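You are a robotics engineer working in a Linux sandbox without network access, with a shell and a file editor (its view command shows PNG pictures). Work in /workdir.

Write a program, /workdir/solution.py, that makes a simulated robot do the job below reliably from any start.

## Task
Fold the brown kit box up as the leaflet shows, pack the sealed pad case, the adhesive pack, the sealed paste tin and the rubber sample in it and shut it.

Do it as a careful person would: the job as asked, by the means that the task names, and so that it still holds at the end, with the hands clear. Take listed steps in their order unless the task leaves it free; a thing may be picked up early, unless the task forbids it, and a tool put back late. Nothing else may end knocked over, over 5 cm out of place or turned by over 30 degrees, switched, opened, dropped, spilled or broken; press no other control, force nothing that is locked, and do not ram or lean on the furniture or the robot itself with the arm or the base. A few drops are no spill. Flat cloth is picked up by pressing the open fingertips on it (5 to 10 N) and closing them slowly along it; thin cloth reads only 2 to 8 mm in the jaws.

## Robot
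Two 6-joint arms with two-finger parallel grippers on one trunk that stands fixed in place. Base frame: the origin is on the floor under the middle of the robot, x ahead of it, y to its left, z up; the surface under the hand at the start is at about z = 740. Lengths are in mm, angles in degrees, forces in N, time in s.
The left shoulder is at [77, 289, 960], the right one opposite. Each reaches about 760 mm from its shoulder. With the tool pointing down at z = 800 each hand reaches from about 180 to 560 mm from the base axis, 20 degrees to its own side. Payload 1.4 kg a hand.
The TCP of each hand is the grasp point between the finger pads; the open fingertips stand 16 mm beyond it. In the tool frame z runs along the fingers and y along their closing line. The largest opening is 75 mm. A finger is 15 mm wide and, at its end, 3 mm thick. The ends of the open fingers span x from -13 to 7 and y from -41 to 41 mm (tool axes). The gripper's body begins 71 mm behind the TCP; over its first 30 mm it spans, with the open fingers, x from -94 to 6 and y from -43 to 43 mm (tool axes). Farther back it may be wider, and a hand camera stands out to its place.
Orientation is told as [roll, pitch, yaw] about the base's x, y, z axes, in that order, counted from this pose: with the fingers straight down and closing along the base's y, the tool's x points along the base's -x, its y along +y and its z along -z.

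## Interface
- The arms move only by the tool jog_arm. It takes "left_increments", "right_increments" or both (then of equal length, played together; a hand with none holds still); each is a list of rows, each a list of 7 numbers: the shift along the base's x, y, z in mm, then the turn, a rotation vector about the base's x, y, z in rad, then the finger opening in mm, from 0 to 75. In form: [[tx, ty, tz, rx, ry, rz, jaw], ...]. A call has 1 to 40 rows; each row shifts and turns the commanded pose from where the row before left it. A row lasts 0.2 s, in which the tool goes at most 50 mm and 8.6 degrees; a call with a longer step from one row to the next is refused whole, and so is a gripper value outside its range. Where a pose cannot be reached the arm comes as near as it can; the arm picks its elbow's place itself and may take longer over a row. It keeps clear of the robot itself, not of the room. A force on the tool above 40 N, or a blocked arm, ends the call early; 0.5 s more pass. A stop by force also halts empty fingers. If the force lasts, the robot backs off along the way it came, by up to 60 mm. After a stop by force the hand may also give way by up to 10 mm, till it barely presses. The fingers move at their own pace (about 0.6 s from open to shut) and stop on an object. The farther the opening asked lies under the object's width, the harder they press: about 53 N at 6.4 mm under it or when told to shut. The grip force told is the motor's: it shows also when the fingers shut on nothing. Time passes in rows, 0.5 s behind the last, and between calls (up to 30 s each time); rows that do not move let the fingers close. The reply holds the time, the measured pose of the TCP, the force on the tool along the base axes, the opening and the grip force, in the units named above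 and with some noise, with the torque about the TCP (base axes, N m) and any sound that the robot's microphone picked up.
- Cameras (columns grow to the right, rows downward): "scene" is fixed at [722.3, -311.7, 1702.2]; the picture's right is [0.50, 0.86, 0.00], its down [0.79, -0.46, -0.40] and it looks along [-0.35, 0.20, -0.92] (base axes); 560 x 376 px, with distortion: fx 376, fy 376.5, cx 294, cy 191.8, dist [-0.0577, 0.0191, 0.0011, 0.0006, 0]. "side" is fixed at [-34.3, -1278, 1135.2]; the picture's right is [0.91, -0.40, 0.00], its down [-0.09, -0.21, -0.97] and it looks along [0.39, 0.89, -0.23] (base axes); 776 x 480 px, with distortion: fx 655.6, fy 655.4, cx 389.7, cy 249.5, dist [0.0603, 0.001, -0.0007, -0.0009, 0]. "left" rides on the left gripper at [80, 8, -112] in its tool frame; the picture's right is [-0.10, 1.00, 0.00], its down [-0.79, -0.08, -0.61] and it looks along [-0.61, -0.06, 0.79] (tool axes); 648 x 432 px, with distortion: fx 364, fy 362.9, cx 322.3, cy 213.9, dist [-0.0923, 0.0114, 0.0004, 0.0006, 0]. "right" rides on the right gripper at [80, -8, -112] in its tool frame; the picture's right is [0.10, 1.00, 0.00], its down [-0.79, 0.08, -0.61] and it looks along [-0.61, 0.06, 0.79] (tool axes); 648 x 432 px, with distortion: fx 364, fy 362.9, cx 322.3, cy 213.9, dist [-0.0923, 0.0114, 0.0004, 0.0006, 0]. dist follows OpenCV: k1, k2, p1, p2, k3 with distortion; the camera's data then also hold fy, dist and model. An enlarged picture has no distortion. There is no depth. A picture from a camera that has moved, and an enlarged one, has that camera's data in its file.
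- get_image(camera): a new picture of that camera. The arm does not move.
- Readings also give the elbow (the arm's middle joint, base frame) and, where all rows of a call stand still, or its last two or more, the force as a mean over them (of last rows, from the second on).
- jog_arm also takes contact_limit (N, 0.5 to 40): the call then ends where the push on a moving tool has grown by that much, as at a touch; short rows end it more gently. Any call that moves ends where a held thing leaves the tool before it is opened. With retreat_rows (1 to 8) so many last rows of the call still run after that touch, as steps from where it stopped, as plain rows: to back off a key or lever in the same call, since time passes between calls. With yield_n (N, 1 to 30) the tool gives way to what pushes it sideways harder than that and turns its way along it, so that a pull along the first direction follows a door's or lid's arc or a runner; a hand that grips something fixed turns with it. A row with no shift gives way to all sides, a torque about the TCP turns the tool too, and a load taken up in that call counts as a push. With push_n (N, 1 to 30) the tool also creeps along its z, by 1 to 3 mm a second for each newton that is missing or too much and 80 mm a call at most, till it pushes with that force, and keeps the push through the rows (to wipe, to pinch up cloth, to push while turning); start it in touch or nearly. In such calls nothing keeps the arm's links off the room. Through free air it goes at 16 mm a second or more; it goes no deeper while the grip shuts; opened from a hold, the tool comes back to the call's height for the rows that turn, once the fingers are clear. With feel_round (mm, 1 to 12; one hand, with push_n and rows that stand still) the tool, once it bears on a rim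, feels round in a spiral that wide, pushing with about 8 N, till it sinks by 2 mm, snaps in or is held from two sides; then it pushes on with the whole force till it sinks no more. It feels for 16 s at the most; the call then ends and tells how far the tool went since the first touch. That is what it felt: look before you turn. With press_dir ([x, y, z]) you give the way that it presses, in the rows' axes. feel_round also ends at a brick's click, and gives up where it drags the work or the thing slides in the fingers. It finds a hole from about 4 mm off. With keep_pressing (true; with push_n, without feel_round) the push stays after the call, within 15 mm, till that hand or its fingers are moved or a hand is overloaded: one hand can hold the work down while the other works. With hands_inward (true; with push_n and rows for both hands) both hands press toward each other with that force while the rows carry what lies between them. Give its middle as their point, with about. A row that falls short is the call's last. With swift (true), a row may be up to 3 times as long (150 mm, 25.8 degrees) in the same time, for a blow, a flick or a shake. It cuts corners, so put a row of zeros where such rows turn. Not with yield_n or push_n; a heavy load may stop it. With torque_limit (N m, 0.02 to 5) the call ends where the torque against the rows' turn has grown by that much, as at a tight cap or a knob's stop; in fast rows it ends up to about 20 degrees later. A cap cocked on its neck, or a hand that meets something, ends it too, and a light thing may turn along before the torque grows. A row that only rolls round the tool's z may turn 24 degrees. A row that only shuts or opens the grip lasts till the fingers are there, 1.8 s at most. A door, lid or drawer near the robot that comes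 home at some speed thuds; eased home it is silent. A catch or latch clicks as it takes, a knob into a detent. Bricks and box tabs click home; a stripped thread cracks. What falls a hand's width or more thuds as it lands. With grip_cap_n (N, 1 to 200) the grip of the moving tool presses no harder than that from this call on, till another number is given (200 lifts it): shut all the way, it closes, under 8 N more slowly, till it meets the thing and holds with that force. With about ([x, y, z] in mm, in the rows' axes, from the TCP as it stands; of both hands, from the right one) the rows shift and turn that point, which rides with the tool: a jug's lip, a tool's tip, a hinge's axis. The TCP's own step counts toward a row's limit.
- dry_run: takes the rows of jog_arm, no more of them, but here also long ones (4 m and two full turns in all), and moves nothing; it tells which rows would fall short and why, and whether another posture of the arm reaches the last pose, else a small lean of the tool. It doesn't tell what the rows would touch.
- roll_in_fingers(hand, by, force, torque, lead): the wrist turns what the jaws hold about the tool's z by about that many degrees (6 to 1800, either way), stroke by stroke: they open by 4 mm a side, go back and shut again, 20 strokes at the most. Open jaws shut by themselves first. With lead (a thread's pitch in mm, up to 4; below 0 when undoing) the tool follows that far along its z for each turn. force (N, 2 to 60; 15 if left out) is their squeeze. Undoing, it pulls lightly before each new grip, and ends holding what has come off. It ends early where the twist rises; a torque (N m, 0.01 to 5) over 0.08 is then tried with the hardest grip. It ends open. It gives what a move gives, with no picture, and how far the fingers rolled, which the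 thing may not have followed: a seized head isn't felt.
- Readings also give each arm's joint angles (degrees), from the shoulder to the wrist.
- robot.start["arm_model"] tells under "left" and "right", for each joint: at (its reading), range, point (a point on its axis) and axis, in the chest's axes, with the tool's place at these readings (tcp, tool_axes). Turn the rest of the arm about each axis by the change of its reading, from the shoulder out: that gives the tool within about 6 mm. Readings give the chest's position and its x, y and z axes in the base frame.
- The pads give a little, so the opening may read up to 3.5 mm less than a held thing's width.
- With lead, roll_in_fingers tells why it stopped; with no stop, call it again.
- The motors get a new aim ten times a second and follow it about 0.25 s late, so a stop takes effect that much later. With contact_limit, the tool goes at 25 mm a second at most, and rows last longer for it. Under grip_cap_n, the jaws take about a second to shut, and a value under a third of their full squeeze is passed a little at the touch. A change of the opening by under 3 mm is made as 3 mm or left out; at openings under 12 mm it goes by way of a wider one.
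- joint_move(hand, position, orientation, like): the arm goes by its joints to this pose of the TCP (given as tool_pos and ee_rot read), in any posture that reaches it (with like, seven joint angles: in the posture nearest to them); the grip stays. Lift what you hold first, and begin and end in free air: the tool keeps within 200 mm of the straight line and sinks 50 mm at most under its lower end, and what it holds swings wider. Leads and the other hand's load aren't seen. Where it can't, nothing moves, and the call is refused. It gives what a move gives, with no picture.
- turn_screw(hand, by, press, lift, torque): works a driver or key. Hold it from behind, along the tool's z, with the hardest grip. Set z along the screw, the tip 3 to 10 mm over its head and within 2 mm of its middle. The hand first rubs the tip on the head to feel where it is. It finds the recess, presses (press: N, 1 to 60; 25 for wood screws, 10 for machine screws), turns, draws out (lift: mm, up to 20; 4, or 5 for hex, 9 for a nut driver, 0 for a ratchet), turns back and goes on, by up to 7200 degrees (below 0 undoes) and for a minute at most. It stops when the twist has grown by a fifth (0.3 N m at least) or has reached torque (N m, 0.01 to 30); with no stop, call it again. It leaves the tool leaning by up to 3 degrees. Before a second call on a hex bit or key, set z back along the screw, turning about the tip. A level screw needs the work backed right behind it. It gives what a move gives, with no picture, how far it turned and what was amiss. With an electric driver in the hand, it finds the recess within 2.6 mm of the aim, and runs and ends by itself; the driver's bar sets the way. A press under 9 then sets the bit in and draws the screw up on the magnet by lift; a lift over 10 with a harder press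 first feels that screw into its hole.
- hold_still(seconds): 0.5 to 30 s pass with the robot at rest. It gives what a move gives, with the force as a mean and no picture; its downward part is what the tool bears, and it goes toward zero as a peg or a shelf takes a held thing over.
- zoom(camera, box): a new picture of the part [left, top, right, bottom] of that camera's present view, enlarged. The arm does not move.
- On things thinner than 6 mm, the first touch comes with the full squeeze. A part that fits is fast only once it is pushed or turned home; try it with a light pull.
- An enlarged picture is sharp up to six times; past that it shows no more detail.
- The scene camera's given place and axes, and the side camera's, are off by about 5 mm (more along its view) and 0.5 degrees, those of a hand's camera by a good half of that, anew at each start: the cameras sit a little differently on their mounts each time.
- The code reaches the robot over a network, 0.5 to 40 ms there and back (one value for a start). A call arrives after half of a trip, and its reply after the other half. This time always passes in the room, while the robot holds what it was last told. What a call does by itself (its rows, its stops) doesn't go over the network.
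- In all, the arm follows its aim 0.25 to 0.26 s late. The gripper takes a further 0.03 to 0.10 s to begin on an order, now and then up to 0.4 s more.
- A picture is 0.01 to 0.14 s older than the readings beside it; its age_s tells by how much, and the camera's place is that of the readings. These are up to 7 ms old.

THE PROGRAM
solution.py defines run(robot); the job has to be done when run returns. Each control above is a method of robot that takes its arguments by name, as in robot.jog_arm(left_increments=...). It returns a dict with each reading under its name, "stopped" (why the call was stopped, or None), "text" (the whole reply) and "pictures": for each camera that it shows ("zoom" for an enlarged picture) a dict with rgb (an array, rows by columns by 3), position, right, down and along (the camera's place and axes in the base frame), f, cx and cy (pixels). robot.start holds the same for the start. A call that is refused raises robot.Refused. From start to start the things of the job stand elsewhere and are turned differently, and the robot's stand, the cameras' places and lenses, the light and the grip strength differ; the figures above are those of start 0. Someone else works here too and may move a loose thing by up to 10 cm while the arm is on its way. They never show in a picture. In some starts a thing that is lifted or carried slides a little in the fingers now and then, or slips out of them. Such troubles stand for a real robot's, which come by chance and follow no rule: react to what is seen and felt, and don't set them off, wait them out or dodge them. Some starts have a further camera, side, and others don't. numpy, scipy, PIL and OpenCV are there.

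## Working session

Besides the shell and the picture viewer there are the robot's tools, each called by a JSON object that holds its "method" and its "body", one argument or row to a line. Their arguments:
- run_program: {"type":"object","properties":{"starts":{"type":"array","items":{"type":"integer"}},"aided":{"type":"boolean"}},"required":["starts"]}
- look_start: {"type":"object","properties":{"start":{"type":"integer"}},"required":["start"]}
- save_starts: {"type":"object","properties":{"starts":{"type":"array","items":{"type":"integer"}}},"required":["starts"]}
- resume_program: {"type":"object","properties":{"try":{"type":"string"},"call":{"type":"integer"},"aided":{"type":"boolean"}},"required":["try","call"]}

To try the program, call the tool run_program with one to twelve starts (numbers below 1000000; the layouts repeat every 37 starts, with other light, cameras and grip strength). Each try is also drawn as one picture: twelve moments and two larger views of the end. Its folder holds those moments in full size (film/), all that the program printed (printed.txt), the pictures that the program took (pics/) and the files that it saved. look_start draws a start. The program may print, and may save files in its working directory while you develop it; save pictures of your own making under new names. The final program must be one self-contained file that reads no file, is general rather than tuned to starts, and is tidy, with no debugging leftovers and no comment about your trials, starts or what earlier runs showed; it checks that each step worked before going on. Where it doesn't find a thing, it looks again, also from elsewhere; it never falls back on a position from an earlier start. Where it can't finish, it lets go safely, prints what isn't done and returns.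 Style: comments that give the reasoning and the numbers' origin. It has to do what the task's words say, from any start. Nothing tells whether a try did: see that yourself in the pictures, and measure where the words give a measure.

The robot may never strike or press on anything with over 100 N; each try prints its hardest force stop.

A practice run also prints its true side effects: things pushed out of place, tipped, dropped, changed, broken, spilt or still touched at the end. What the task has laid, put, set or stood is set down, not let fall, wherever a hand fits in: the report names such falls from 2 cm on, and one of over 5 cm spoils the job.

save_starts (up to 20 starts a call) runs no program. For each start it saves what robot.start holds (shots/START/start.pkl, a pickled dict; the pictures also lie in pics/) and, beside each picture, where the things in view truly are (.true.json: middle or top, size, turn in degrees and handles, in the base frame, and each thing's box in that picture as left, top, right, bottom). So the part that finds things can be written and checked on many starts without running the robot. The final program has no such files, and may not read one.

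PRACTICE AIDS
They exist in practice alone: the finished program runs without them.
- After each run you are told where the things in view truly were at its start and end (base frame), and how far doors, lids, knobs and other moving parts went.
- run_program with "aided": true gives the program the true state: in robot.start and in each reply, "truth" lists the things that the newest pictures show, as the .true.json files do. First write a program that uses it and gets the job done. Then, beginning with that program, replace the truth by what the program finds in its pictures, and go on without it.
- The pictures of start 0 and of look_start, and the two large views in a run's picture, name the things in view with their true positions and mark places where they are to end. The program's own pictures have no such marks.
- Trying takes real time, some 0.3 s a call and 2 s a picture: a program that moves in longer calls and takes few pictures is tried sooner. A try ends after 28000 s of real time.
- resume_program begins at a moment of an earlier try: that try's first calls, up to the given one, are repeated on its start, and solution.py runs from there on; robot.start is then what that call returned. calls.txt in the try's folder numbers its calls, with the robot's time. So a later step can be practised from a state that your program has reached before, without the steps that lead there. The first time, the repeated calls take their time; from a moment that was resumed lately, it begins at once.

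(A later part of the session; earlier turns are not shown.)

View /workdir/runs/089_start33/film.png

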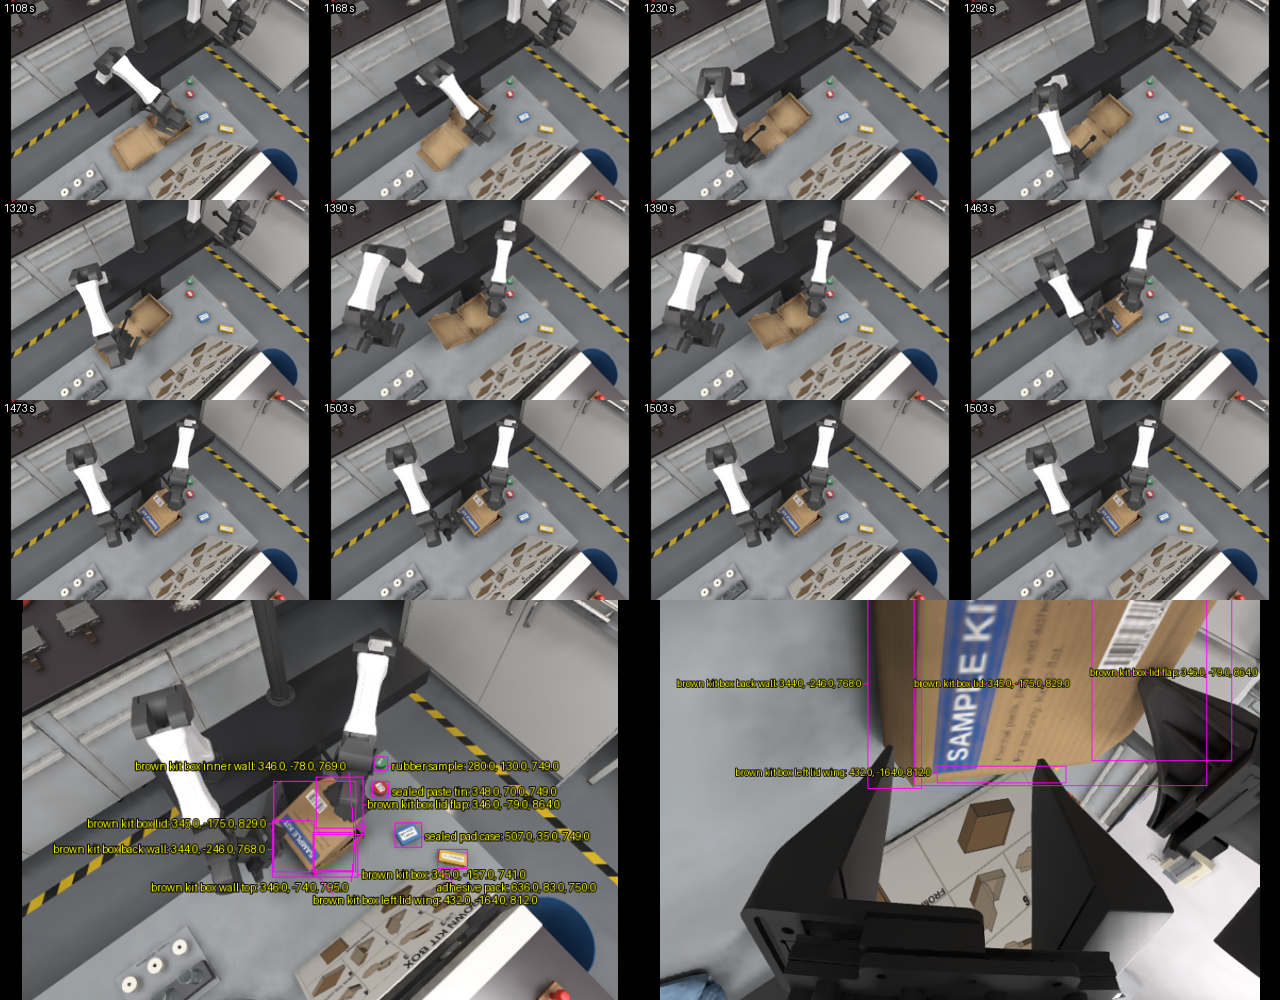

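```bash
cd /workdir; cat src/5_ctl.py
```

```text
run067: LATCHED (stays 90/69/111 with no hands) with deep wedge r=17, 16N push -> hand drops to z~4, then jaws to 11
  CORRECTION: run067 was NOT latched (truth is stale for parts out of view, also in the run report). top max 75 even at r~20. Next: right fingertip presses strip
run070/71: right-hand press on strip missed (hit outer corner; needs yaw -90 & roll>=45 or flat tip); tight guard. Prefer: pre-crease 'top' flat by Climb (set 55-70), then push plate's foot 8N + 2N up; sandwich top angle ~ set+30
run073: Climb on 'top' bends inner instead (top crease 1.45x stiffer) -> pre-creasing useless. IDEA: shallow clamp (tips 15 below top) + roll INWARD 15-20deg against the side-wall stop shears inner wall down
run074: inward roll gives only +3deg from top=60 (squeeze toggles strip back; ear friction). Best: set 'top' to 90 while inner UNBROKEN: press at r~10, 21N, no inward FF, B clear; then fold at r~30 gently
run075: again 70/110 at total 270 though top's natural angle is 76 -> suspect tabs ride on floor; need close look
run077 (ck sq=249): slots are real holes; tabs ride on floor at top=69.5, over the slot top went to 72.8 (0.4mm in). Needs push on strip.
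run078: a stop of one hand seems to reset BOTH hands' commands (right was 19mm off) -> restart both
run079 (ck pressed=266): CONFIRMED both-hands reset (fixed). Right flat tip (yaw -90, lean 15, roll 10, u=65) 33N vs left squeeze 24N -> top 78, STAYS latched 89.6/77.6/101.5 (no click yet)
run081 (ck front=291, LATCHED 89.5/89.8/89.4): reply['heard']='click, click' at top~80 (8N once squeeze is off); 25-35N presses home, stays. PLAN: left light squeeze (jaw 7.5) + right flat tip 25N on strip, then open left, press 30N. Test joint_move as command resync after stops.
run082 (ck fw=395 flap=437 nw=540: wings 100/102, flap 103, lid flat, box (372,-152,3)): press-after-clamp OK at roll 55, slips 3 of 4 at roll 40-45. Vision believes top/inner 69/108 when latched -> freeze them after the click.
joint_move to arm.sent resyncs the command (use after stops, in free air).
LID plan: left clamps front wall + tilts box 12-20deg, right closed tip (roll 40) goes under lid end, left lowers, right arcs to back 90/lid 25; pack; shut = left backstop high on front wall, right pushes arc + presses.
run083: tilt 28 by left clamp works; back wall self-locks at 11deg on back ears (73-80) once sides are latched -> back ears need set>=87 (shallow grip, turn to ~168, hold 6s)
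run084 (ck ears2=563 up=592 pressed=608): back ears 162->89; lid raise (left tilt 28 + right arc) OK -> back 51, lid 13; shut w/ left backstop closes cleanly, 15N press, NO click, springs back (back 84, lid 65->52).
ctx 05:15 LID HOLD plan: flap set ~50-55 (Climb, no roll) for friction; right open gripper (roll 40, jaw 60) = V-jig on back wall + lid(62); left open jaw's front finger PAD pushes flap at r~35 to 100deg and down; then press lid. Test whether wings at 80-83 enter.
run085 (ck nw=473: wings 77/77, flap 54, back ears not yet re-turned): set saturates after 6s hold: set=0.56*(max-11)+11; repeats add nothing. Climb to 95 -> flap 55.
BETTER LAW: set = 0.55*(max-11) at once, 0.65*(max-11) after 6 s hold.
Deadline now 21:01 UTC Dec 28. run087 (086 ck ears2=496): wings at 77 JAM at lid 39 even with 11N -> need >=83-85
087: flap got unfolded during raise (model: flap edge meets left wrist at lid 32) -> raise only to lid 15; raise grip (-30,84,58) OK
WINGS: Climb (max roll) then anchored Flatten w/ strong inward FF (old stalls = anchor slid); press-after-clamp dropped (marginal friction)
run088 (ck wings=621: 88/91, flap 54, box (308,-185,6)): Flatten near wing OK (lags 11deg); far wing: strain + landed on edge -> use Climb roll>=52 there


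# ---------------------------------------------------------------- driving the arms

class Arm:
    """Aims the joints beyond their goal by just what friction and the wanted force take away."""

    def __init__(self, hand, reply):
        self.hand = hand
        self.cal = np.zeros(18)
        self.jaw = 75.
        self.read(reply)
        self.restart()

    def read(self, reply):
        self.R = Rotation.from_euler('xyz', reply[self.hand + '_ee_rot'], degrees=True).as_matrix() @ DOWN
        self.p = np.array(reply[self.hand + '_tool_pos']) + self.R @ TIP
        self.q = ik(self.hand, self.p, self.R)[0]
        self.gap = reply[self.hand + '_finger_gap']
        self.grip = reply[self.hand + '_grip_force']

    def restart(self):
        """After a stop the robot's command is where the hand stands."""
        self.sent = self.p, self.R
        self.aim, self.goal, self.drag, self.wrench = self.q, self.q, np.zeros(6), np.zeros(6)

    def links(self):
        return self.q + sag(self.hand, self.q) + play(self.aim - self.q)

    def pose(self):
        return true_pose(self.hand, self.links(), self.cal)

    def key(self):
        return Key(*true_pose(self.hand, self.goal + sag(self.hand, self.goal), self.cal), self.jaw, self.wrench)

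    def placed(self, points):
        foot = shoulder(self.hand) - 40 * UP
        return foot + (points - foot) @ turn(self.cal[15:]).T + self.cal[12:15]

    def shape(self, key=None):
        """The arm's balls and the guard's, as it stands or at a key."""
        q, aim, jaw = self.goal, self.aim, self.jaw
        if key is not None:
            q, jaw = link_angles(self.hand, key.p, key.R, self.cal)[0], key.jaw
            aim = q + give(self.hand, q + self.cal[:6], key.wrench)
        jaw = np.array([jaw])
        return (self.placed(arm_balls(self.hand, (q + self.cal[:6])[None], jaw)[0][0]),
                guard_balls(*arm_balls(self.hand, aim[None], jaw))[0])

    def rows_to(self, aim, jaw):
        p, R = fk(self.hand, aim)[:2]
        shift = (p - R @ TIP) - (self.sent[0] - self.sent[1] @ TIP)
        spin = turn_of(R @ self.sent[1].T)
        count = int(max(norm(shift) / 49, norm(spin) / 8.5)) + 1
        self.sent, self.aim, self.jaw = (p, R), aim, float(jaw)
        return [[*(shift / count).tolist(), *np.radians(spin / count).tolist(), self.jaw]] * count

    def rows(self, links, jaws, wrenches):
        rows = []
        for q, extra, jaw in zip(links - sag(self.hand, links), give(self.hand, links + self.cal[:6], wrenches), jaws):
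            self.drag = np.clip(self.drag + 8 * (q - self.goal), -DRAG_DOWN - LASH, DRAG_UP + LASH)
            self.goal = q
            rows += self.rows_to(q + self.drag + extra, jaw)
        self.wrench = wrenches[-1]
        return rows

    def force(self):
        """The force that the tip exerts, from the joints' lag; friction makes it unsure by some 3 N."""
        weight = 1 / np.array([.45, 1.8, 1.3, .14, .14, .14]) * STIFF
        per_newton = give(self.hand, np.tile(self.q, (3, 1)), np.eye(6)[:3])
        return np.linalg.lstsq((per_newton * weight).T, (self.aim - self.q) * weight, rcond=None)[0]


PARK = {'left': Key(np.array([270., 350, 930]), tool(0), 75), 'right': Key(np.array([230., -520, 950]), tool(-45), 75)}


class Stopped(Trouble):
    """The robot ended a move early."""


class Rig:
    def __init__(self, robot):
        self.robot = robot
        self.reply = robot.start
        self.arms = {hand: Arm(hand, robot.start) for hand in HANDS}
        self.room = Room(self.arms)
        self.belief = Belief()
        self.clicks = 0

    def take(self, reply):
        self.reply = reply
        for arm in self.arms.values():
            arm.read(reply)
        for name, value in reply.items():
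            if name != 'text' and isinstance(value, str) and 'click' in value:
                self.clicks += 1

    def send(self, hand, rows, rest=0, others=(), **settings):
        """Plays the rows, and those of the other hand beside them."""
        plays = {hand: rows, OTHER[hand]: list(others)} if others else {hand: rows}
        count = max(len(rows), len(others)) + rest
        plays = {name: own + [[0.] * 6 + [self.arms[name].jaw]] * (count - len(own)) for name, own in plays.items()}
        for i in range(0, count, 40):
            self.take(self.robot.jog_arm(**{name + '_increments': own[i:i + 40] for name, own in plays.items()}, **settings))
            short = [f'{name}: {value}' for name, value in self.reply.items() if 'reach' in name]
            if self.reply['stopped'] or short:
                for name, own in plays.items():
                    self.arms[name].jaw = own[i:i + 40][-1][6]
                for name in HANDS if self.reply['stopped'] else plays:
                    self.arms[name].restart()
                raise Stopped(f"{hand} hand: {self.reply['stopped'] or short[0]}")

    def move(self, hand, keys, step=12., rest=0, brace=0., **settings):
        """Straight through the keys, `step` mm a row. The other hand takes up the share `brace` of the level push."""
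        arm, other = self.arms[hand], self.arms[OTHER[hand]]
        path = between([arm.key(), *keys], step, min(6., step / 2), 2 if brace else 4)
        links, others = link_angles(hand, path.p, path.R, arm.cal)[0], ()
        if brace:
            still = np.tile(link_angles(other.hand, *other.key()[:2], other.cal)[0], (len(links), 1))
            others = other.rows(still, [other.jaw] * len(links), -brace * path.wrench * [1, 1, 0, 0, 0, 0])
        self.send(hand, arm.rows(links, path.jaw, path.wrench), rest, others, **settings)

    def wait(self, seconds):
        self.take(self.robot.hold_still(seconds=seconds))

    def settle(self, hand, tolerance=.8):
        """Nudges the joints that friction has left short of their goal."""
        arm = self.arms[hand]
        for _ in range(4):
            if norm(arm.pose()[0] - arm.key().p) < tolerance:
                return
            lag = arm.aim - arm.q
            error = arm.goal - arm.q - play(lag)
            drag = np.where(error > 0, DRAG_UP, -DRAG_DOWN)
            # A joint that already pulls the right way needs only the rest added; any other has to
            # cross its friction first.
            aim = np.where(lag * np.sign(error) > .6 * np.abs(drag), arm.aim + error, arm.goal + .85 * drag)
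            aim = np.where(np.abs(error) > .06, aim, arm.aim)
            arm.drag = aim - arm.goal
            self.send(hand, arm.rows_to(aim, arm.jaw), 1)

    def route(self, hand, key):
        """A way through free air: up as far as needed, across by the joints, and down."""
        arm, best = self.arms[hand], (-np.inf, None)
        ends = [arm.key(), key]
        first, last = arm.goal + sag(hand, arm.goal), link_angles(hand, key.p, key.R, arm.cal)[0]
        at_ends = np.array([first, last])
        at_ends = self.room.margin_of_joints(hand, at_ends, at_ends, Key(None, None, np.array([arm.jaw, key.jaw])))
        ways = product((0, 50, 120, 220), (0, 50, 120, 220), (0, 70), (0, 70))
        for *lifts, inward, ahead in sorted(ways, key=sum):
            vias = []
            for end, lift in zip(ends, lifts):
                toward = (shoulder(hand) - end.p) * [1, 1, 0]
                p = end.p + lift * UP + (inward * toward / norm(toward) + ahead * EX) * min(lift / 120, 1)
                vias.append(link_angles(hand, p, end.R, arm.cal)[0].clip(Q_LOW + 6, Q_HIGH - 6) if lift else None)
            corners = [q for q in (first, *vias, last) if q is not None]
            links = []
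            for a, b in zip(corners, corners[1:]):
                (p0, p1), (R0, R1) = fk(hand, np.array([a, b]))[:2]
                count = int(max(norm(p1 - p0) / 35, norm(turn_of(R1 @ R0.T)) / 7, np.abs(b - a).max() / 7)) + 1
                links += list(np.linspace(a, b, count + 1)[1:])
            links = np.array(links)
            jaws = np.interp(np.linspace(0, 1, len(links) + 1)[1:], [.3, .7], [arm.jaw, key.jaw])
            fine = np.concatenate([(links + np.r_[[first], links[:-1]]) / 2, links])
            margin = self.room.margin_of_joints(hand, fine, fine, Key(None, None, np.r_[jaws, jaws]), need=best[0])
            # The hand cuts corners at this speed, so 20 mm is wanted, but no more than the ends have.
            if margin > best[0] + .5:
                best = margin, (links, jaws)
            if margin > min(20, at_ends - 1):
                break
        return best[0] - min(at_ends, 0), best[1]

    def travel(self, hand, key, rest=0):
        margin, (links, jaws) = self.route(hand, key)
        if margin < -3:
            raise Trouble(f'no free way for the {hand} hand')
        self.send(hand, self.arms[hand].rows(links, jaws, np.zeros((len(links), 6))), rest, grip_cap_n=200)

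    def park(self, hand):
        if norm(self.arms[hand].key().p - PARK[hand].p) > 30:
            self.travel(hand, PARK[hand])

    def escape(self, hand, jaw=75):
        """After a move that went wrong: opens and draws back, from wherever the hand stands."""
        for _ in range(3):
            p, R = self.arms[hand].key()[:2]
            try:
                self.move(hand, [Key(p, R, jaw)], rest=2, grip_cap_n=200)
                self.move(hand, [Key(p + (TABLE + 95 - p[2]).clip(10) * (UP - R[:, 2]) / (1 - R[2, 2]), R, jaw)])
                return
            except Stopped:
                continue

    def picture(self, camera, data=None):
        """A new picture, with both arms blanked out of it."""
        picture = Picture(camera, data or self.robot.get_image(camera=camera)['pictures'][camera])
        if camera in HANDS:    # the camera's place tells where the arm has come to rest
            arm, (place, axes) = self.arms[camera], MOUNT[camera]
            arm.R = picture.axes @ axes.T
            arm.p = picture.position - arm.R @ place
            arm.q = ik(camera, arm.p, arm.R)[0]
            picture.links = arm.links()
        eye, axes = self.belief.camera(picture)
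        for hand, arm in self.arms.items():
            balls = arm.placed(arm_balls(hand, (arm.links() + arm.cal[:6])[None], np.array([arm.gap]))[0][0])
            picture.hide(balls, RADII + (4 if hand == camera else 8), eye, axes)
        return picture

    def believe(self):
        self.room.box = self.belief.box()
        for hand, arm in self.arms.items():
            arm.cal = self.belief.x[Belief.PART[hand]]

    def look(self, camera, picture=None):
        """Brings the belief up to date with a new picture. Returns the fit, or None if the box is not seen."""
        picture = picture or self.picture(camera)
        belief, second = deepcopy(self.belief), deepcopy(self.belief)
        fit = belief.update(picture)
        astray = (fit.sought >= 8) & (fit.found < .55 * fit.sought)
        if astray.any() or fit.share < .7:    # an earlier fit may have been wrong, or a crease has crept
            second.moved(12)
            second.loosen('angles', 12. * CARRIES[astray].any(0) * (second.x[Belief.PART['angles']] > 3))
            again = second.update(picture, 12)
            if again.share >= GOOD_FIT and again.score > fit.score + 3:
                belief, fit = second, again
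        if fit.share < GOOD_FIT:    # someone may have moved the box
            pictures = [self.picture('scene'), picture]
            belief.search(pictures, 140, 42)
            fit = [belief.update(one) for one in pictures][-1]
        if fit.share < GOOD_FIT:
            return None
        self.belief = belief
        self.believe()
        return fit
```

```bash
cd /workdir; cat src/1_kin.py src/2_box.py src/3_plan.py
```

```text
"""Folds the kit box, packs the four things in it and shuts it.

Lengths are in mm, angles in degrees, forces in N, moments in N mm.
"""
from collections import namedtuple
from copy import deepcopy
from itertools import product

import cv2
import numpy as np
from scipy.optimize import least_squares
from scipy.spatial.transform import Rotation

HANDS = ('left', 'right')
SIDE = {'left': 1, 'right': -1}
OTHER = {'left': 'right', 'right': 'left'}
TABLE = 740.
EX, EY, UP = np.eye(3)


class Trouble(Exception):
    """A step that cannot be done or did not work."""


# ---------------------------------------------------------------- geometry

def sin(a):
    return np.sin(np.radians(a))


def cos(a):
    return np.cos(np.radians(a))


def atan(y, x):
    return np.degrees(np.arctan2(y, x))


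def wrap(a):
    return (a + 180) % 360 - 180


def dot(a, b):
    return np.einsum('...i,...i->...', a, b)


def norm(v):
    return np.sqrt(dot(v, v))


def cross(a, b):
    return a[..., [1, 2, 0]] * b[..., [2, 0, 1]] - a[..., [2, 0, 1]] * b[..., [1, 2, 0]]


def turn(vector):
    """Rotation matrix of a rotation vector given in degrees."""
    return Rotation.from_rotvec(vector, degrees=True).as_matrix()


def turn_of(R):
    return Rotation.from_matrix(R).as_rotvec(degrees=True)


DOWN = np.diag([-1., 1., -1.])    # tool axes at roll = pitch = yaw = 0


def tool(yaw, tilt=0., toward=0.):
    """Tool axes with the fingers leaning by `tilt` so that they point toward that azimuth."""
    return turn(tilt * np.array([sin(toward), -cos(toward), 0])) @ turn(yaw * UP) @ DOWN


# ---------------------------------------------------------------- the arms
# Link sizes follow from robot.start["arm_model"]. All poses below are those of the point
# between the fingertips, 16 mm beyond the TCP.

TIP = np.array([0, 0, 16.])
WRIST = np.array([-44, 0, -182.4])
UPPER, FORE, LINK, CRANK = 264., 252.2, 74., 13.77
Q_LOW = np.array([-148, -88, CRANK + 4, -88, -88, -118])
Q_HIGH = np.array([148, 118, 175, 88, 88, 118])


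def shoulder(hand):
    return np.array([60, 300. * SIDE[hand], 960])


def ik(hand, p, R):
    """Joint angles for poses, and how much reach is left."""
    w = p + R @ WRIST - shoulder(hand)
    az = atan(w[..., 1], w[..., 0])
    e = np.stack([cos(az), sin(az), 0 * az], -1)
    z = R[..., 2]
    pitch = atan(dot(z, e), z[..., 2]) % 360
    r, h = dot(w, e) - 20 - LINK * sin(pitch), w[..., 2] - LINK * cos(pitch)
    bend = np.degrees(np.arccos(np.clip((r * r + h * h - UPPER ** 2 - FORE ** 2) / (2 * UPPER * FORE), -1, 1)))
    j2 = atan(r, h) - atan(FORE * sin(bend), UPPER + FORE * cos(bend))
    j5 = np.degrees(np.arcsin(np.clip(dot(z, cross(UP, e)), -1, 1)))
    x0 = e * cos(pitch)[..., None] - UP * sin(pitch)[..., None]
    j6 = atan(dot(R[..., 0], cross(z, x0)), dot(R[..., 0], x0))
    q = np.stack([-SIDE[hand] * az, j2, bend + CRANK, pitch - j2 - bend - CRANK, j5, j6], -1)
    return q, UPPER + FORE - np.hypot(r, h)


def fk(hand, q):
    """Pose for joint angles, with a point on each joint's axis and that axis."""
    j1, j2, j3, j4, j5, j6 = np.moveaxis(np.asarray(q)[..., None], -2, 0)
    e = cos(j1) * EX - SIDE[hand] * sin(j1) * EY
    n = cross(UP, e)

    def along(a):
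        return e * sin(a) + UP * cos(a)

    base = shoulder(hand) + 0 * e
    elbow = base + 20 * e + UPPER * along(j2)
    fourth = elbow + FORE * along(j2 + j3 - CRANK)
    wrist = fourth + LINK * along(j2 + j3 + j4)
    z = along(j2 + j3 + j4) * cos(j5) + n * sin(j5)
    x0 = along(j2 + j3 + j4 + 90)
    x = x0 * cos(j6) + cross(z, x0) * sin(j6)
    R = np.stack([x, cross(z, x), z], -1)
    points = np.stack([base, base + 20 * e, elbow, fourth, wrist, wrist], -2)
    axes = np.stack([0 * e - SIDE[hand] * UP, n, n, n, -x0, z], -2)
    return wrist - R @ WRIST, R, points, axes


# The joints are springs with dry friction and some play (N m/rad and degrees, from comparing
# commands, readings and pictures).
STIFF = np.array([80, 80, 80, 10, 10, 10.])
DRAG_UP = np.array([.28, 1.3, .6, .7, .72, .58])
DRAG_DOWN = np.array([.3, 1.2, 1.2, .72, .72, .72])
LASH = np.array([.17, .09, .04, .07, .1, .12])
SAG = np.array([0, .04, .07, .1, .1, 0])        # degrees per N m of gravity
DROOP = np.array([0, 0, 0, .1, .1, .4])         # play that gravity takes up
MASS = np.array([0, 1.2, 1., .45, .4, .65])

# What differs from start to start, with its spread: the joints' zeros (6), the camera's place and
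# turn on its mount (3 + 3), the arm's place and turn on the trunk (3 + 3).
CAL_SPREAD = np.r_[.6, .6, .6, 3.5, 3.5, 3.5, 3, 3, 3, .3, .3, .3, 14, 8, 8, .7, 1, .3]


def sag(hand, q):
    """How far gravity bends the links past the motors' readings."""
    p, R, P, A = fk(hand, q)
    centres = np.concatenate([P[..., :1, :], (P[..., 1:4, :] + P[..., 2:5, :]) / 2,
                              (P[..., 4, :] + 20 * R[..., 2])[..., None, :], (p + R @ [-40, 0, -96])[..., None, :]], -2)
    outboard = np.triu(np.ones((6, 6))) * MASS
    lever = outboard @ centres - outboard.sum(1)[:, None] * P
    torque = 9.81e-3 * (lever[..., 0] * A[..., 1] - lever[..., 1] * A[..., 0])
    return SAG * torque + DROOP * np.tanh(torque / .05)


def play(lag):
    return -LASH * np.clip(lag / [.25, 1, .6, .6, .6, .5], -1, 1)


def true_pose(hand, q, cal):
    p, R = fk(hand, q + cal[:6])[:2]
    foot, B = shoulder(hand) - 40 * UP, turn(cal[15:])
    return foot + (p - foot) @ B.T + cal[12:15], B @ R


def link_angles(hand, p, R, cal):
    foot, B = shoulder(hand) - 40 * UP, turn(cal[15:])
    q, slack = ik(hand, foot + (p - cal[12:15] - foot) @ B, B.T @ R)
    return q - cal[:6], slack


def give(hand, q, wrench):
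    """How far past q the joints must be aimed for the tip to exert this force and moment."""
    p, _, P, A = fk(hand, q)
    moment = cross(p[..., None, :] - P, wrench[..., None, :3]) + wrench[..., None, 3:]
    return np.degrees(dot(A, moment) / 1000 / STIFF)


# ---------------------------------------------------------------- the box
# Box frame: origin on the table under the floor's middle, u across the blank (away from the robot),
# v along it toward the front wall. The outline was measured in pictures of the flat blank.

Panel = namedtuple('Panel', 'parent pivot axis outline')
CARD = 3.


def make_panels():
    def both(half):
        return half + [(-u, v) for u, v in half[::-1]]

    panels = {
        'floor': (None, (0, 0), (1, 0), both([(91.5, -86.5), (91.5, 86.5)])),
        'front': ('floor', (0, 86.5), (1, 0), both([(92.7, 86.5), (92.7, 139.5)])),
        'top': ('front', (0, 139.5), (1, 0), both([(88.9, 139.5), (88.5, 146.3)])),
        'inner': ('top', (0, 146.3), (1, 0),
                  both([(88.5, 146.3), (85.7, 196.7), (67.5, 196.7), (65.7, 199.5), (35, 199.5), (33.2, 196.7)])),
        'back': ('floor', (0, -86.5), (-1, 0), both([(91.7, -139.8), (91.7, -86.5)])),
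        'lid': ('back', (0, -139.8), (-1, 0), both([(88, -302.8), (88, -139.8)])),
        'flap': ('lid', (0, -302.8), (-1, 0), both([(70.6, -347.8), (82.2, -302.8)])),
    }
    wall = [(91.5, -83.5), (144.3, -83.5), (144.3, 83.5), (91.5, 83.5)]
    ear = [(94.8, 83.3), (142.5, 83.3), (142.5, 122.7), (132.4, 142.7), (94.8, 142.7)]
    wing = [(88, -296.3), (131.8, -279), (131.8, -195.5), (123.5, -178), (114.3, -163.5), (105, -154),
            (96, -147.5), (88, -146.5)]
    for name, s in (('near', -1), ('far', 1)):
        def mirrored(outline, t=1):
            return [(s * u, t * v) for u, v in outline][::s * t]

        panels[name] = ('floor', (s * 91.5, 0), (0, -s), mirrored(wall))
        panels[name + ' front ear'] = (name, (s * 118.6, 83.3), (1, 0), mirrored(ear))
        panels[name + ' back ear'] = (name, (s * 118.6, -83.3), (-1, 0), mirrored(ear, -1))
        panels[name + ' wing'] = ('lid', (s * 87, -237), (0, -s), mirrored(wing))
    return {name: Panel(parent, np.array([*pivot, CARD / 2]), np.array([*axis, 0.]), np.array(outline, float))
            for name, (parent, pivot, axis, outline) in panels.items()}


PANELS = make_panels()
HINGES = list(PANELS)[1:]
SLOTS = [np.array([(s * 32, 77.4), (s * 32, 82), (s * 68.7, 82), (s * 68.7, 77.4)][::s]) for s in (1, -1)]


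def half_planes(outline):
    hull = cv2.convexHull(outline.astype(np.float32))[:, 0].astype(float)
    edge = np.roll(hull, -1, 0) - hull
    normal = np.c_[edge[:, 1], -edge[:, 0]] / norm(edge)[:, None]
    return normal, dot(normal, hull)


BOUNDS = {name: half_planes(panel.outline) for name, panel in PANELS.items()}


class Box:
    """Where the box is (x, y, yaw), how far each crease is folded, and how far it is tipped over its front edge."""

    def __init__(self, pose, angles=None, tilt=0.):
        self.pose, self.tilt = np.array(pose, float), tilt
        self.angles = dict.fromkeys(HINGES, 0.) | (angles or {})
        level = turn(self.pose[2] * UP)
        self.axes = level @ turn(-tilt * EX) if tilt else level
        self.origin = np.array([*self.pose[:2], TABLE]) + 88 * (level - self.axes)[:, 1]

    def point(self, *uvz):
        return self.origin + self.axes @ uvz

    def local(self, points):
        return (points - self.origin) @ self.axes

    def folded(self, angles):
        return Box(self.pose, self.angles | angles, self.tilt)

    def frames(self):
        """For each panel the turn and shift that take its points from the flat blank to the base frame."""
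        frames = {'floor': (self.axes, self.origin)}
        for name in HINGES:
            parent, pivot, axis, _ = PANELS[name]
            Rp, tp = frames[parent]
            R = Rp @ turn(np.asarray(self.angles[name], float)[..., None] * axis)
            frames[name] = R, tp + Rp @ pivot - R @ pivot
        return frames

    def crease(self, name):
        """Middle of a crease, and its axis."""
        parent, pivot, axis, _ = PANELS[name]
        R, t = self.frames()[parent]
        return t + R @ pivot, R @ axis

    def distances(self, points):
        """For each panel, how far the points (poses x points x 3) are from it, at least."""
        out = {}
        for name, (R, t) in self.frames().items():
            flat = (points - t[..., None, :]) @ R
            normal, offset = BOUNDS[name]
            beside = (flat[..., :2] @ normal.T - offset).max(-1)
            above = np.abs(flat[..., 2] - CARD / 2) - CARD / 2
            out[name] = np.hypot(np.maximum(beside, 0), np.maximum(above, 0))
        return out


# ---------------------------------------------------------------- room for the arms

# A key pose of a hand: tip, tool axes, finger opening, and the force and moment that it exerts.
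# `folds` names the creases that this move changes, with their angles at this key.
Key = namedtuple('Key', 'p R jaw wrench folds', defaults=(np.zeros(6), {}))


def wrench_at(force, lever=np.zeros(3)):
    return np.r_[force, cross(lever, force)]


def finger_balls():
    """A finger is a flat wedge: straight on the camera's side, sloping at 45 degrees on the other."""
    balls = []
    for depth in (1.3, 6, 11, 16, 22, 28, 35, 43, 52, 64):
        r = np.interp(depth, [0, 28, 52, 64], [2.5, 7.5, 18, 24]) / 2
        back = np.interp(depth, [0, 28, 52, 64], [-7, -33, -57, -88]) + 1.4 * r
        balls += [(x, r, -depth, r) for x in np.linspace(back, 6 - r, int((6 - r - back) / max(1.6 * r, 7)) + 2)]
    return np.array(balls)


FINGER = finger_balls()
FINGERS = 2 * len(FINGER)
PALM = np.array([(x, y, -91, 14) for x in (-6, -31, -56, -81) for y in (-31, 0, 31)]
                + [(-44, 0, z, 30) for z in (-121, -151, -182, -196)]
                + [(82, 0, -131, 22), (50, 0, -134, 10), (20, 0, -134, 10)])
RADII = np.r_[FINGER[:, 3], FINGER[:, 3], PALM[:, 3], 34, 34, 34, 36, 36, np.full(8, 36)]


def arm_balls(hand, q, jaw):
    """Centres of the balls that fill the fingers, the hand and the forearm; and the joints' points."""
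    p, R, P, A = fk(hand, q)
    finger = FINGER[:, :3] + jaw[:, None, None] / 2 * EY
    own = np.concatenate([finger, finger * [1, -1, 1], np.broadcast_to(PALM[:, :3], (len(q), len(PALM), 3))], 1)
    links = [P[:, 4] - 30 * A[:, 4], P[:, 4] - 58 * A[:, 4], (P[:, 4] + P[:, 3]) / 2 - 45 * A[:, 4],
             P[:, 3] - 12 * A[:, 3], P[:, 3] + 12 * A[:, 3]]
    links += [P[:, 3] + (P[:, 2] - P[:, 3]) * t for t in np.linspace(.12, 1, 8)]
    return np.concatenate([p[:, None] + own @ np.swapaxes(R, 1, 2), np.stack(links, 1)], 1), P


# The robot's own guard is coarser than that: it keeps the two wrists' joints 150 mm apart, and the
# arms 42 mm ahead of the platform under the trunk (both found with dry_run).
GUARD_RADII = np.r_[72, 72, np.full(6, 53), 50]


def guard_balls(balls, P):
    fore = [P[:, 3] + (P[:, 2] - P[:, 3]) * t for t in np.linspace(.2, 1, 6)]
    return np.stack([P[:, 4], P[:, 3], *fore, balls[:, FINGERS + 16]], 1)


def platform_gap(balls):
    out = np.stack([balls[..., 0] - 192, np.abs(balls[..., 1]) - 424, np.abs(balls[..., 2] - 825) - 45], -1)
    return norm(np.maximum(out, 0)) + np.minimum(out.max(-1), 0) - RADII


def between(keys, step, step_turn, step_force=np.inf):
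    """The keys with poses put in between, as one Key of arrays. The first key is left out."""
    p, R, jaw, wrench = (np.array([key[i] for key in keys], float) for i in range(4))
    spin = turn_of(R[1:] @ np.swapaxes(R[:-1], 1, 2))
    counts = np.ceil(np.max([norm(np.diff(p, axis=0)) / step, norm(spin) / step_turn,
                             norm(np.diff(wrench[:, :3], axis=0)) / step_force], 0) + 1e-6).astype(int)
    i = np.repeat(np.arange(len(counts)), counts)
    t = np.concatenate([np.arange(1, n + 1) / n for n in counts])

    def blend(values):
        return (values[i].T * (1 - t) + values[i + 1].T * t).T

    names = {name for key in keys for name in key.folds}
    folds = {name: blend(np.array([key.folds.get(name, np.nan) for key in keys])) for name in names}
    return Key(blend(p), turn(spin[i] * t[:, None]) @ R[i], blend(jaw), blend(wrench), folds)


# The x of the bench's front edge and of the leaflet's foot, and the y beyond which the tube rack stands.
Bench = namedtuple('Bench', 'edge back right')


class Room:
    """What is known of the bench, and how well a move fits in it."""

    def __init__(self, arms):
        self.arms = arms
        self.box = self.bench = None
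        self.things = {}
        self.why = {}

    def parked(self, hand):
        return self.arms[hand].shape(PARK[hand])

    def clutter_gap(self, balls):
        """The leaflet leans back from its foot; it is 330 mm tall and ends 580 mm to the left of the
        rack, which is 135 mm tall."""
        x, y, z = np.moveaxis(balls - TABLE * UP, -1, 0)
        leaflet = np.max([(self.bench.back - x) * cos(12) + z * sin(12), z - 330, y - self.bench.right - 580], 0)
        rack = np.maximum(y - self.bench.right, z - 135)
        gap = np.minimum(leaflet, rack)
        for thing in self.things.values():
            gap = np.minimum(gap, thing.distance(balls))
        return gap - RADII

    def margin(self, hand, keys, touch=(), need=-np.inf, other=None, box=None):
        """The least room (mm; a joint's degree counts as 2) along the keys. The fingers may touch the
        panels named. The check stops as soon as the room is under `need`."""
        arm, path = self.arms[hand], between([keys[0], *keys], 15, 12)
        q, slack = link_angles(hand, path.p, path.R, arm.cal)
        aim = q + give(hand, q + arm.cal[:6], path.wrench)
        return self.margin_of_joints(hand, q, aim, path, touch, need, other, box, slack)

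    def margin_of_joints(self, hand, q, aim, path, touch=(), need=-np.inf, other=None, box=None, slack=np.inf):
        arm, box = self.arms[hand], box or self.box
        both = np.concatenate([q, aim])
        why = self.why = {'reach': np.min(slack) - 4, 'joints': 2 * np.minimum(both - Q_LOW, Q_HIGH - both).min() - 5}
        if min(why.values()) < need:
            return min(why.values())
        aimed, P = arm_balls(hand, aim, path.jaw)
        why['platform'] = platform_gap(aimed).min()
        why['strain'] = 112 - norm(fk(hand, aim)[0] - fk(hand, q)[0]).max()    # more counts as a blocked arm
        balls = arm.placed(arm_balls(hand, q + arm.cal[:6], path.jaw)[0])
        height = balls[..., 2] - RADII - TABLE
        why['table'] = height[:, FINGERS:].min() - 6
        why['clutter'] = self.clutter_gap(balls).min()
        if min(why.values()) < need:
            return min(why.values())
        other_balls, other_guard = other or self.arms[OTHER[hand]].shape()
        why['guard'] = (norm(guard_balls(aimed, P)[:, :, None] - other_guard) - GUARD_RADII[:, None] - GUARD_RADII).min()
        near = norm(other_balls - balls.mean((0, 1))) < norm(balls - balls.mean((0, 1))).max() + 100
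        if near.any():
            why['arm'] = (norm(balls[:, ::2, None] - other_balls[near]) - RADII[::2, None] - RADII[near]).min() - 10
        folds = {name: np.where(np.isnan(a), box.angles[name], a) for name, a in path.folds.items()}
        for name, distance in box.folded(folds).distances(balls).items():
            gap = distance - RADII
            why[name] = gap[:, FINGERS:].min() - 4 if name in touch else min(gap[:, FINGERS:].min() - 4, 2 * gap.min() - 4)
        return min(why.values())

    def places(self):
        """Poses to which the box could be slid: well on the bench, clear of leaflet and rack, and as far
        to the left as the things there allow, or part of that way."""
        frames = Box([0, 0, 0], self.box.angles).frames()
        rims = np.concatenate([MARK_PLACE[MARK_PANEL == i] @ R.T + t for i, (R, t) in enumerate(frames.values())])
        things = np.concatenate([thing.rim() for thing in self.things.values()] + [np.full((1, 3), 1e4)])
        for yaw in (0, -12, 10):
            rim = rims @ turn(yaw * UP).T
            apart = (things[:, None] - rim[rim[:, 1] > 0]).reshape(-1, 3)
            nearest = self.bench.edge + 50 + max(0, -220 * sin(yaw))
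            for x in np.arange(self.bench.back - 10 - rim[:, 0].max(), max(nearest, 320), -20):
                left = min(apart[np.abs(apart[:, 0] - x) < 10, 1].min(initial=np.inf) - 5, self.bench.right + 500)
                right = self.bench.right - 10 - rim[:, 1].min()
                yield from (np.array([x, y, yaw]) for y in np.arange(left, right, -50))


def best(options, margin_of, floor=-np.inf, enough=8.):
    """Of (cost, choice) the choice with most room less its cost, and that score, if it is over `floor`.
    Room beyond `enough` is no gain; the model is a little stout, so 4 mm less than none will do."""
    chosen, score = None, floor
    for cost, choice in sorted(options, key=lambda option: option[0]):
        if enough - cost <= score:
            break
        margin = margin_of(choice, max(min(score + cost, (score + cost) / 4), -4))
        if margin > -4 and min(margin, 4 * margin, enough) - cost > score:
            chosen, score = choice, min(margin, 4 * margin, enough) - cost
    return chosen, score
```

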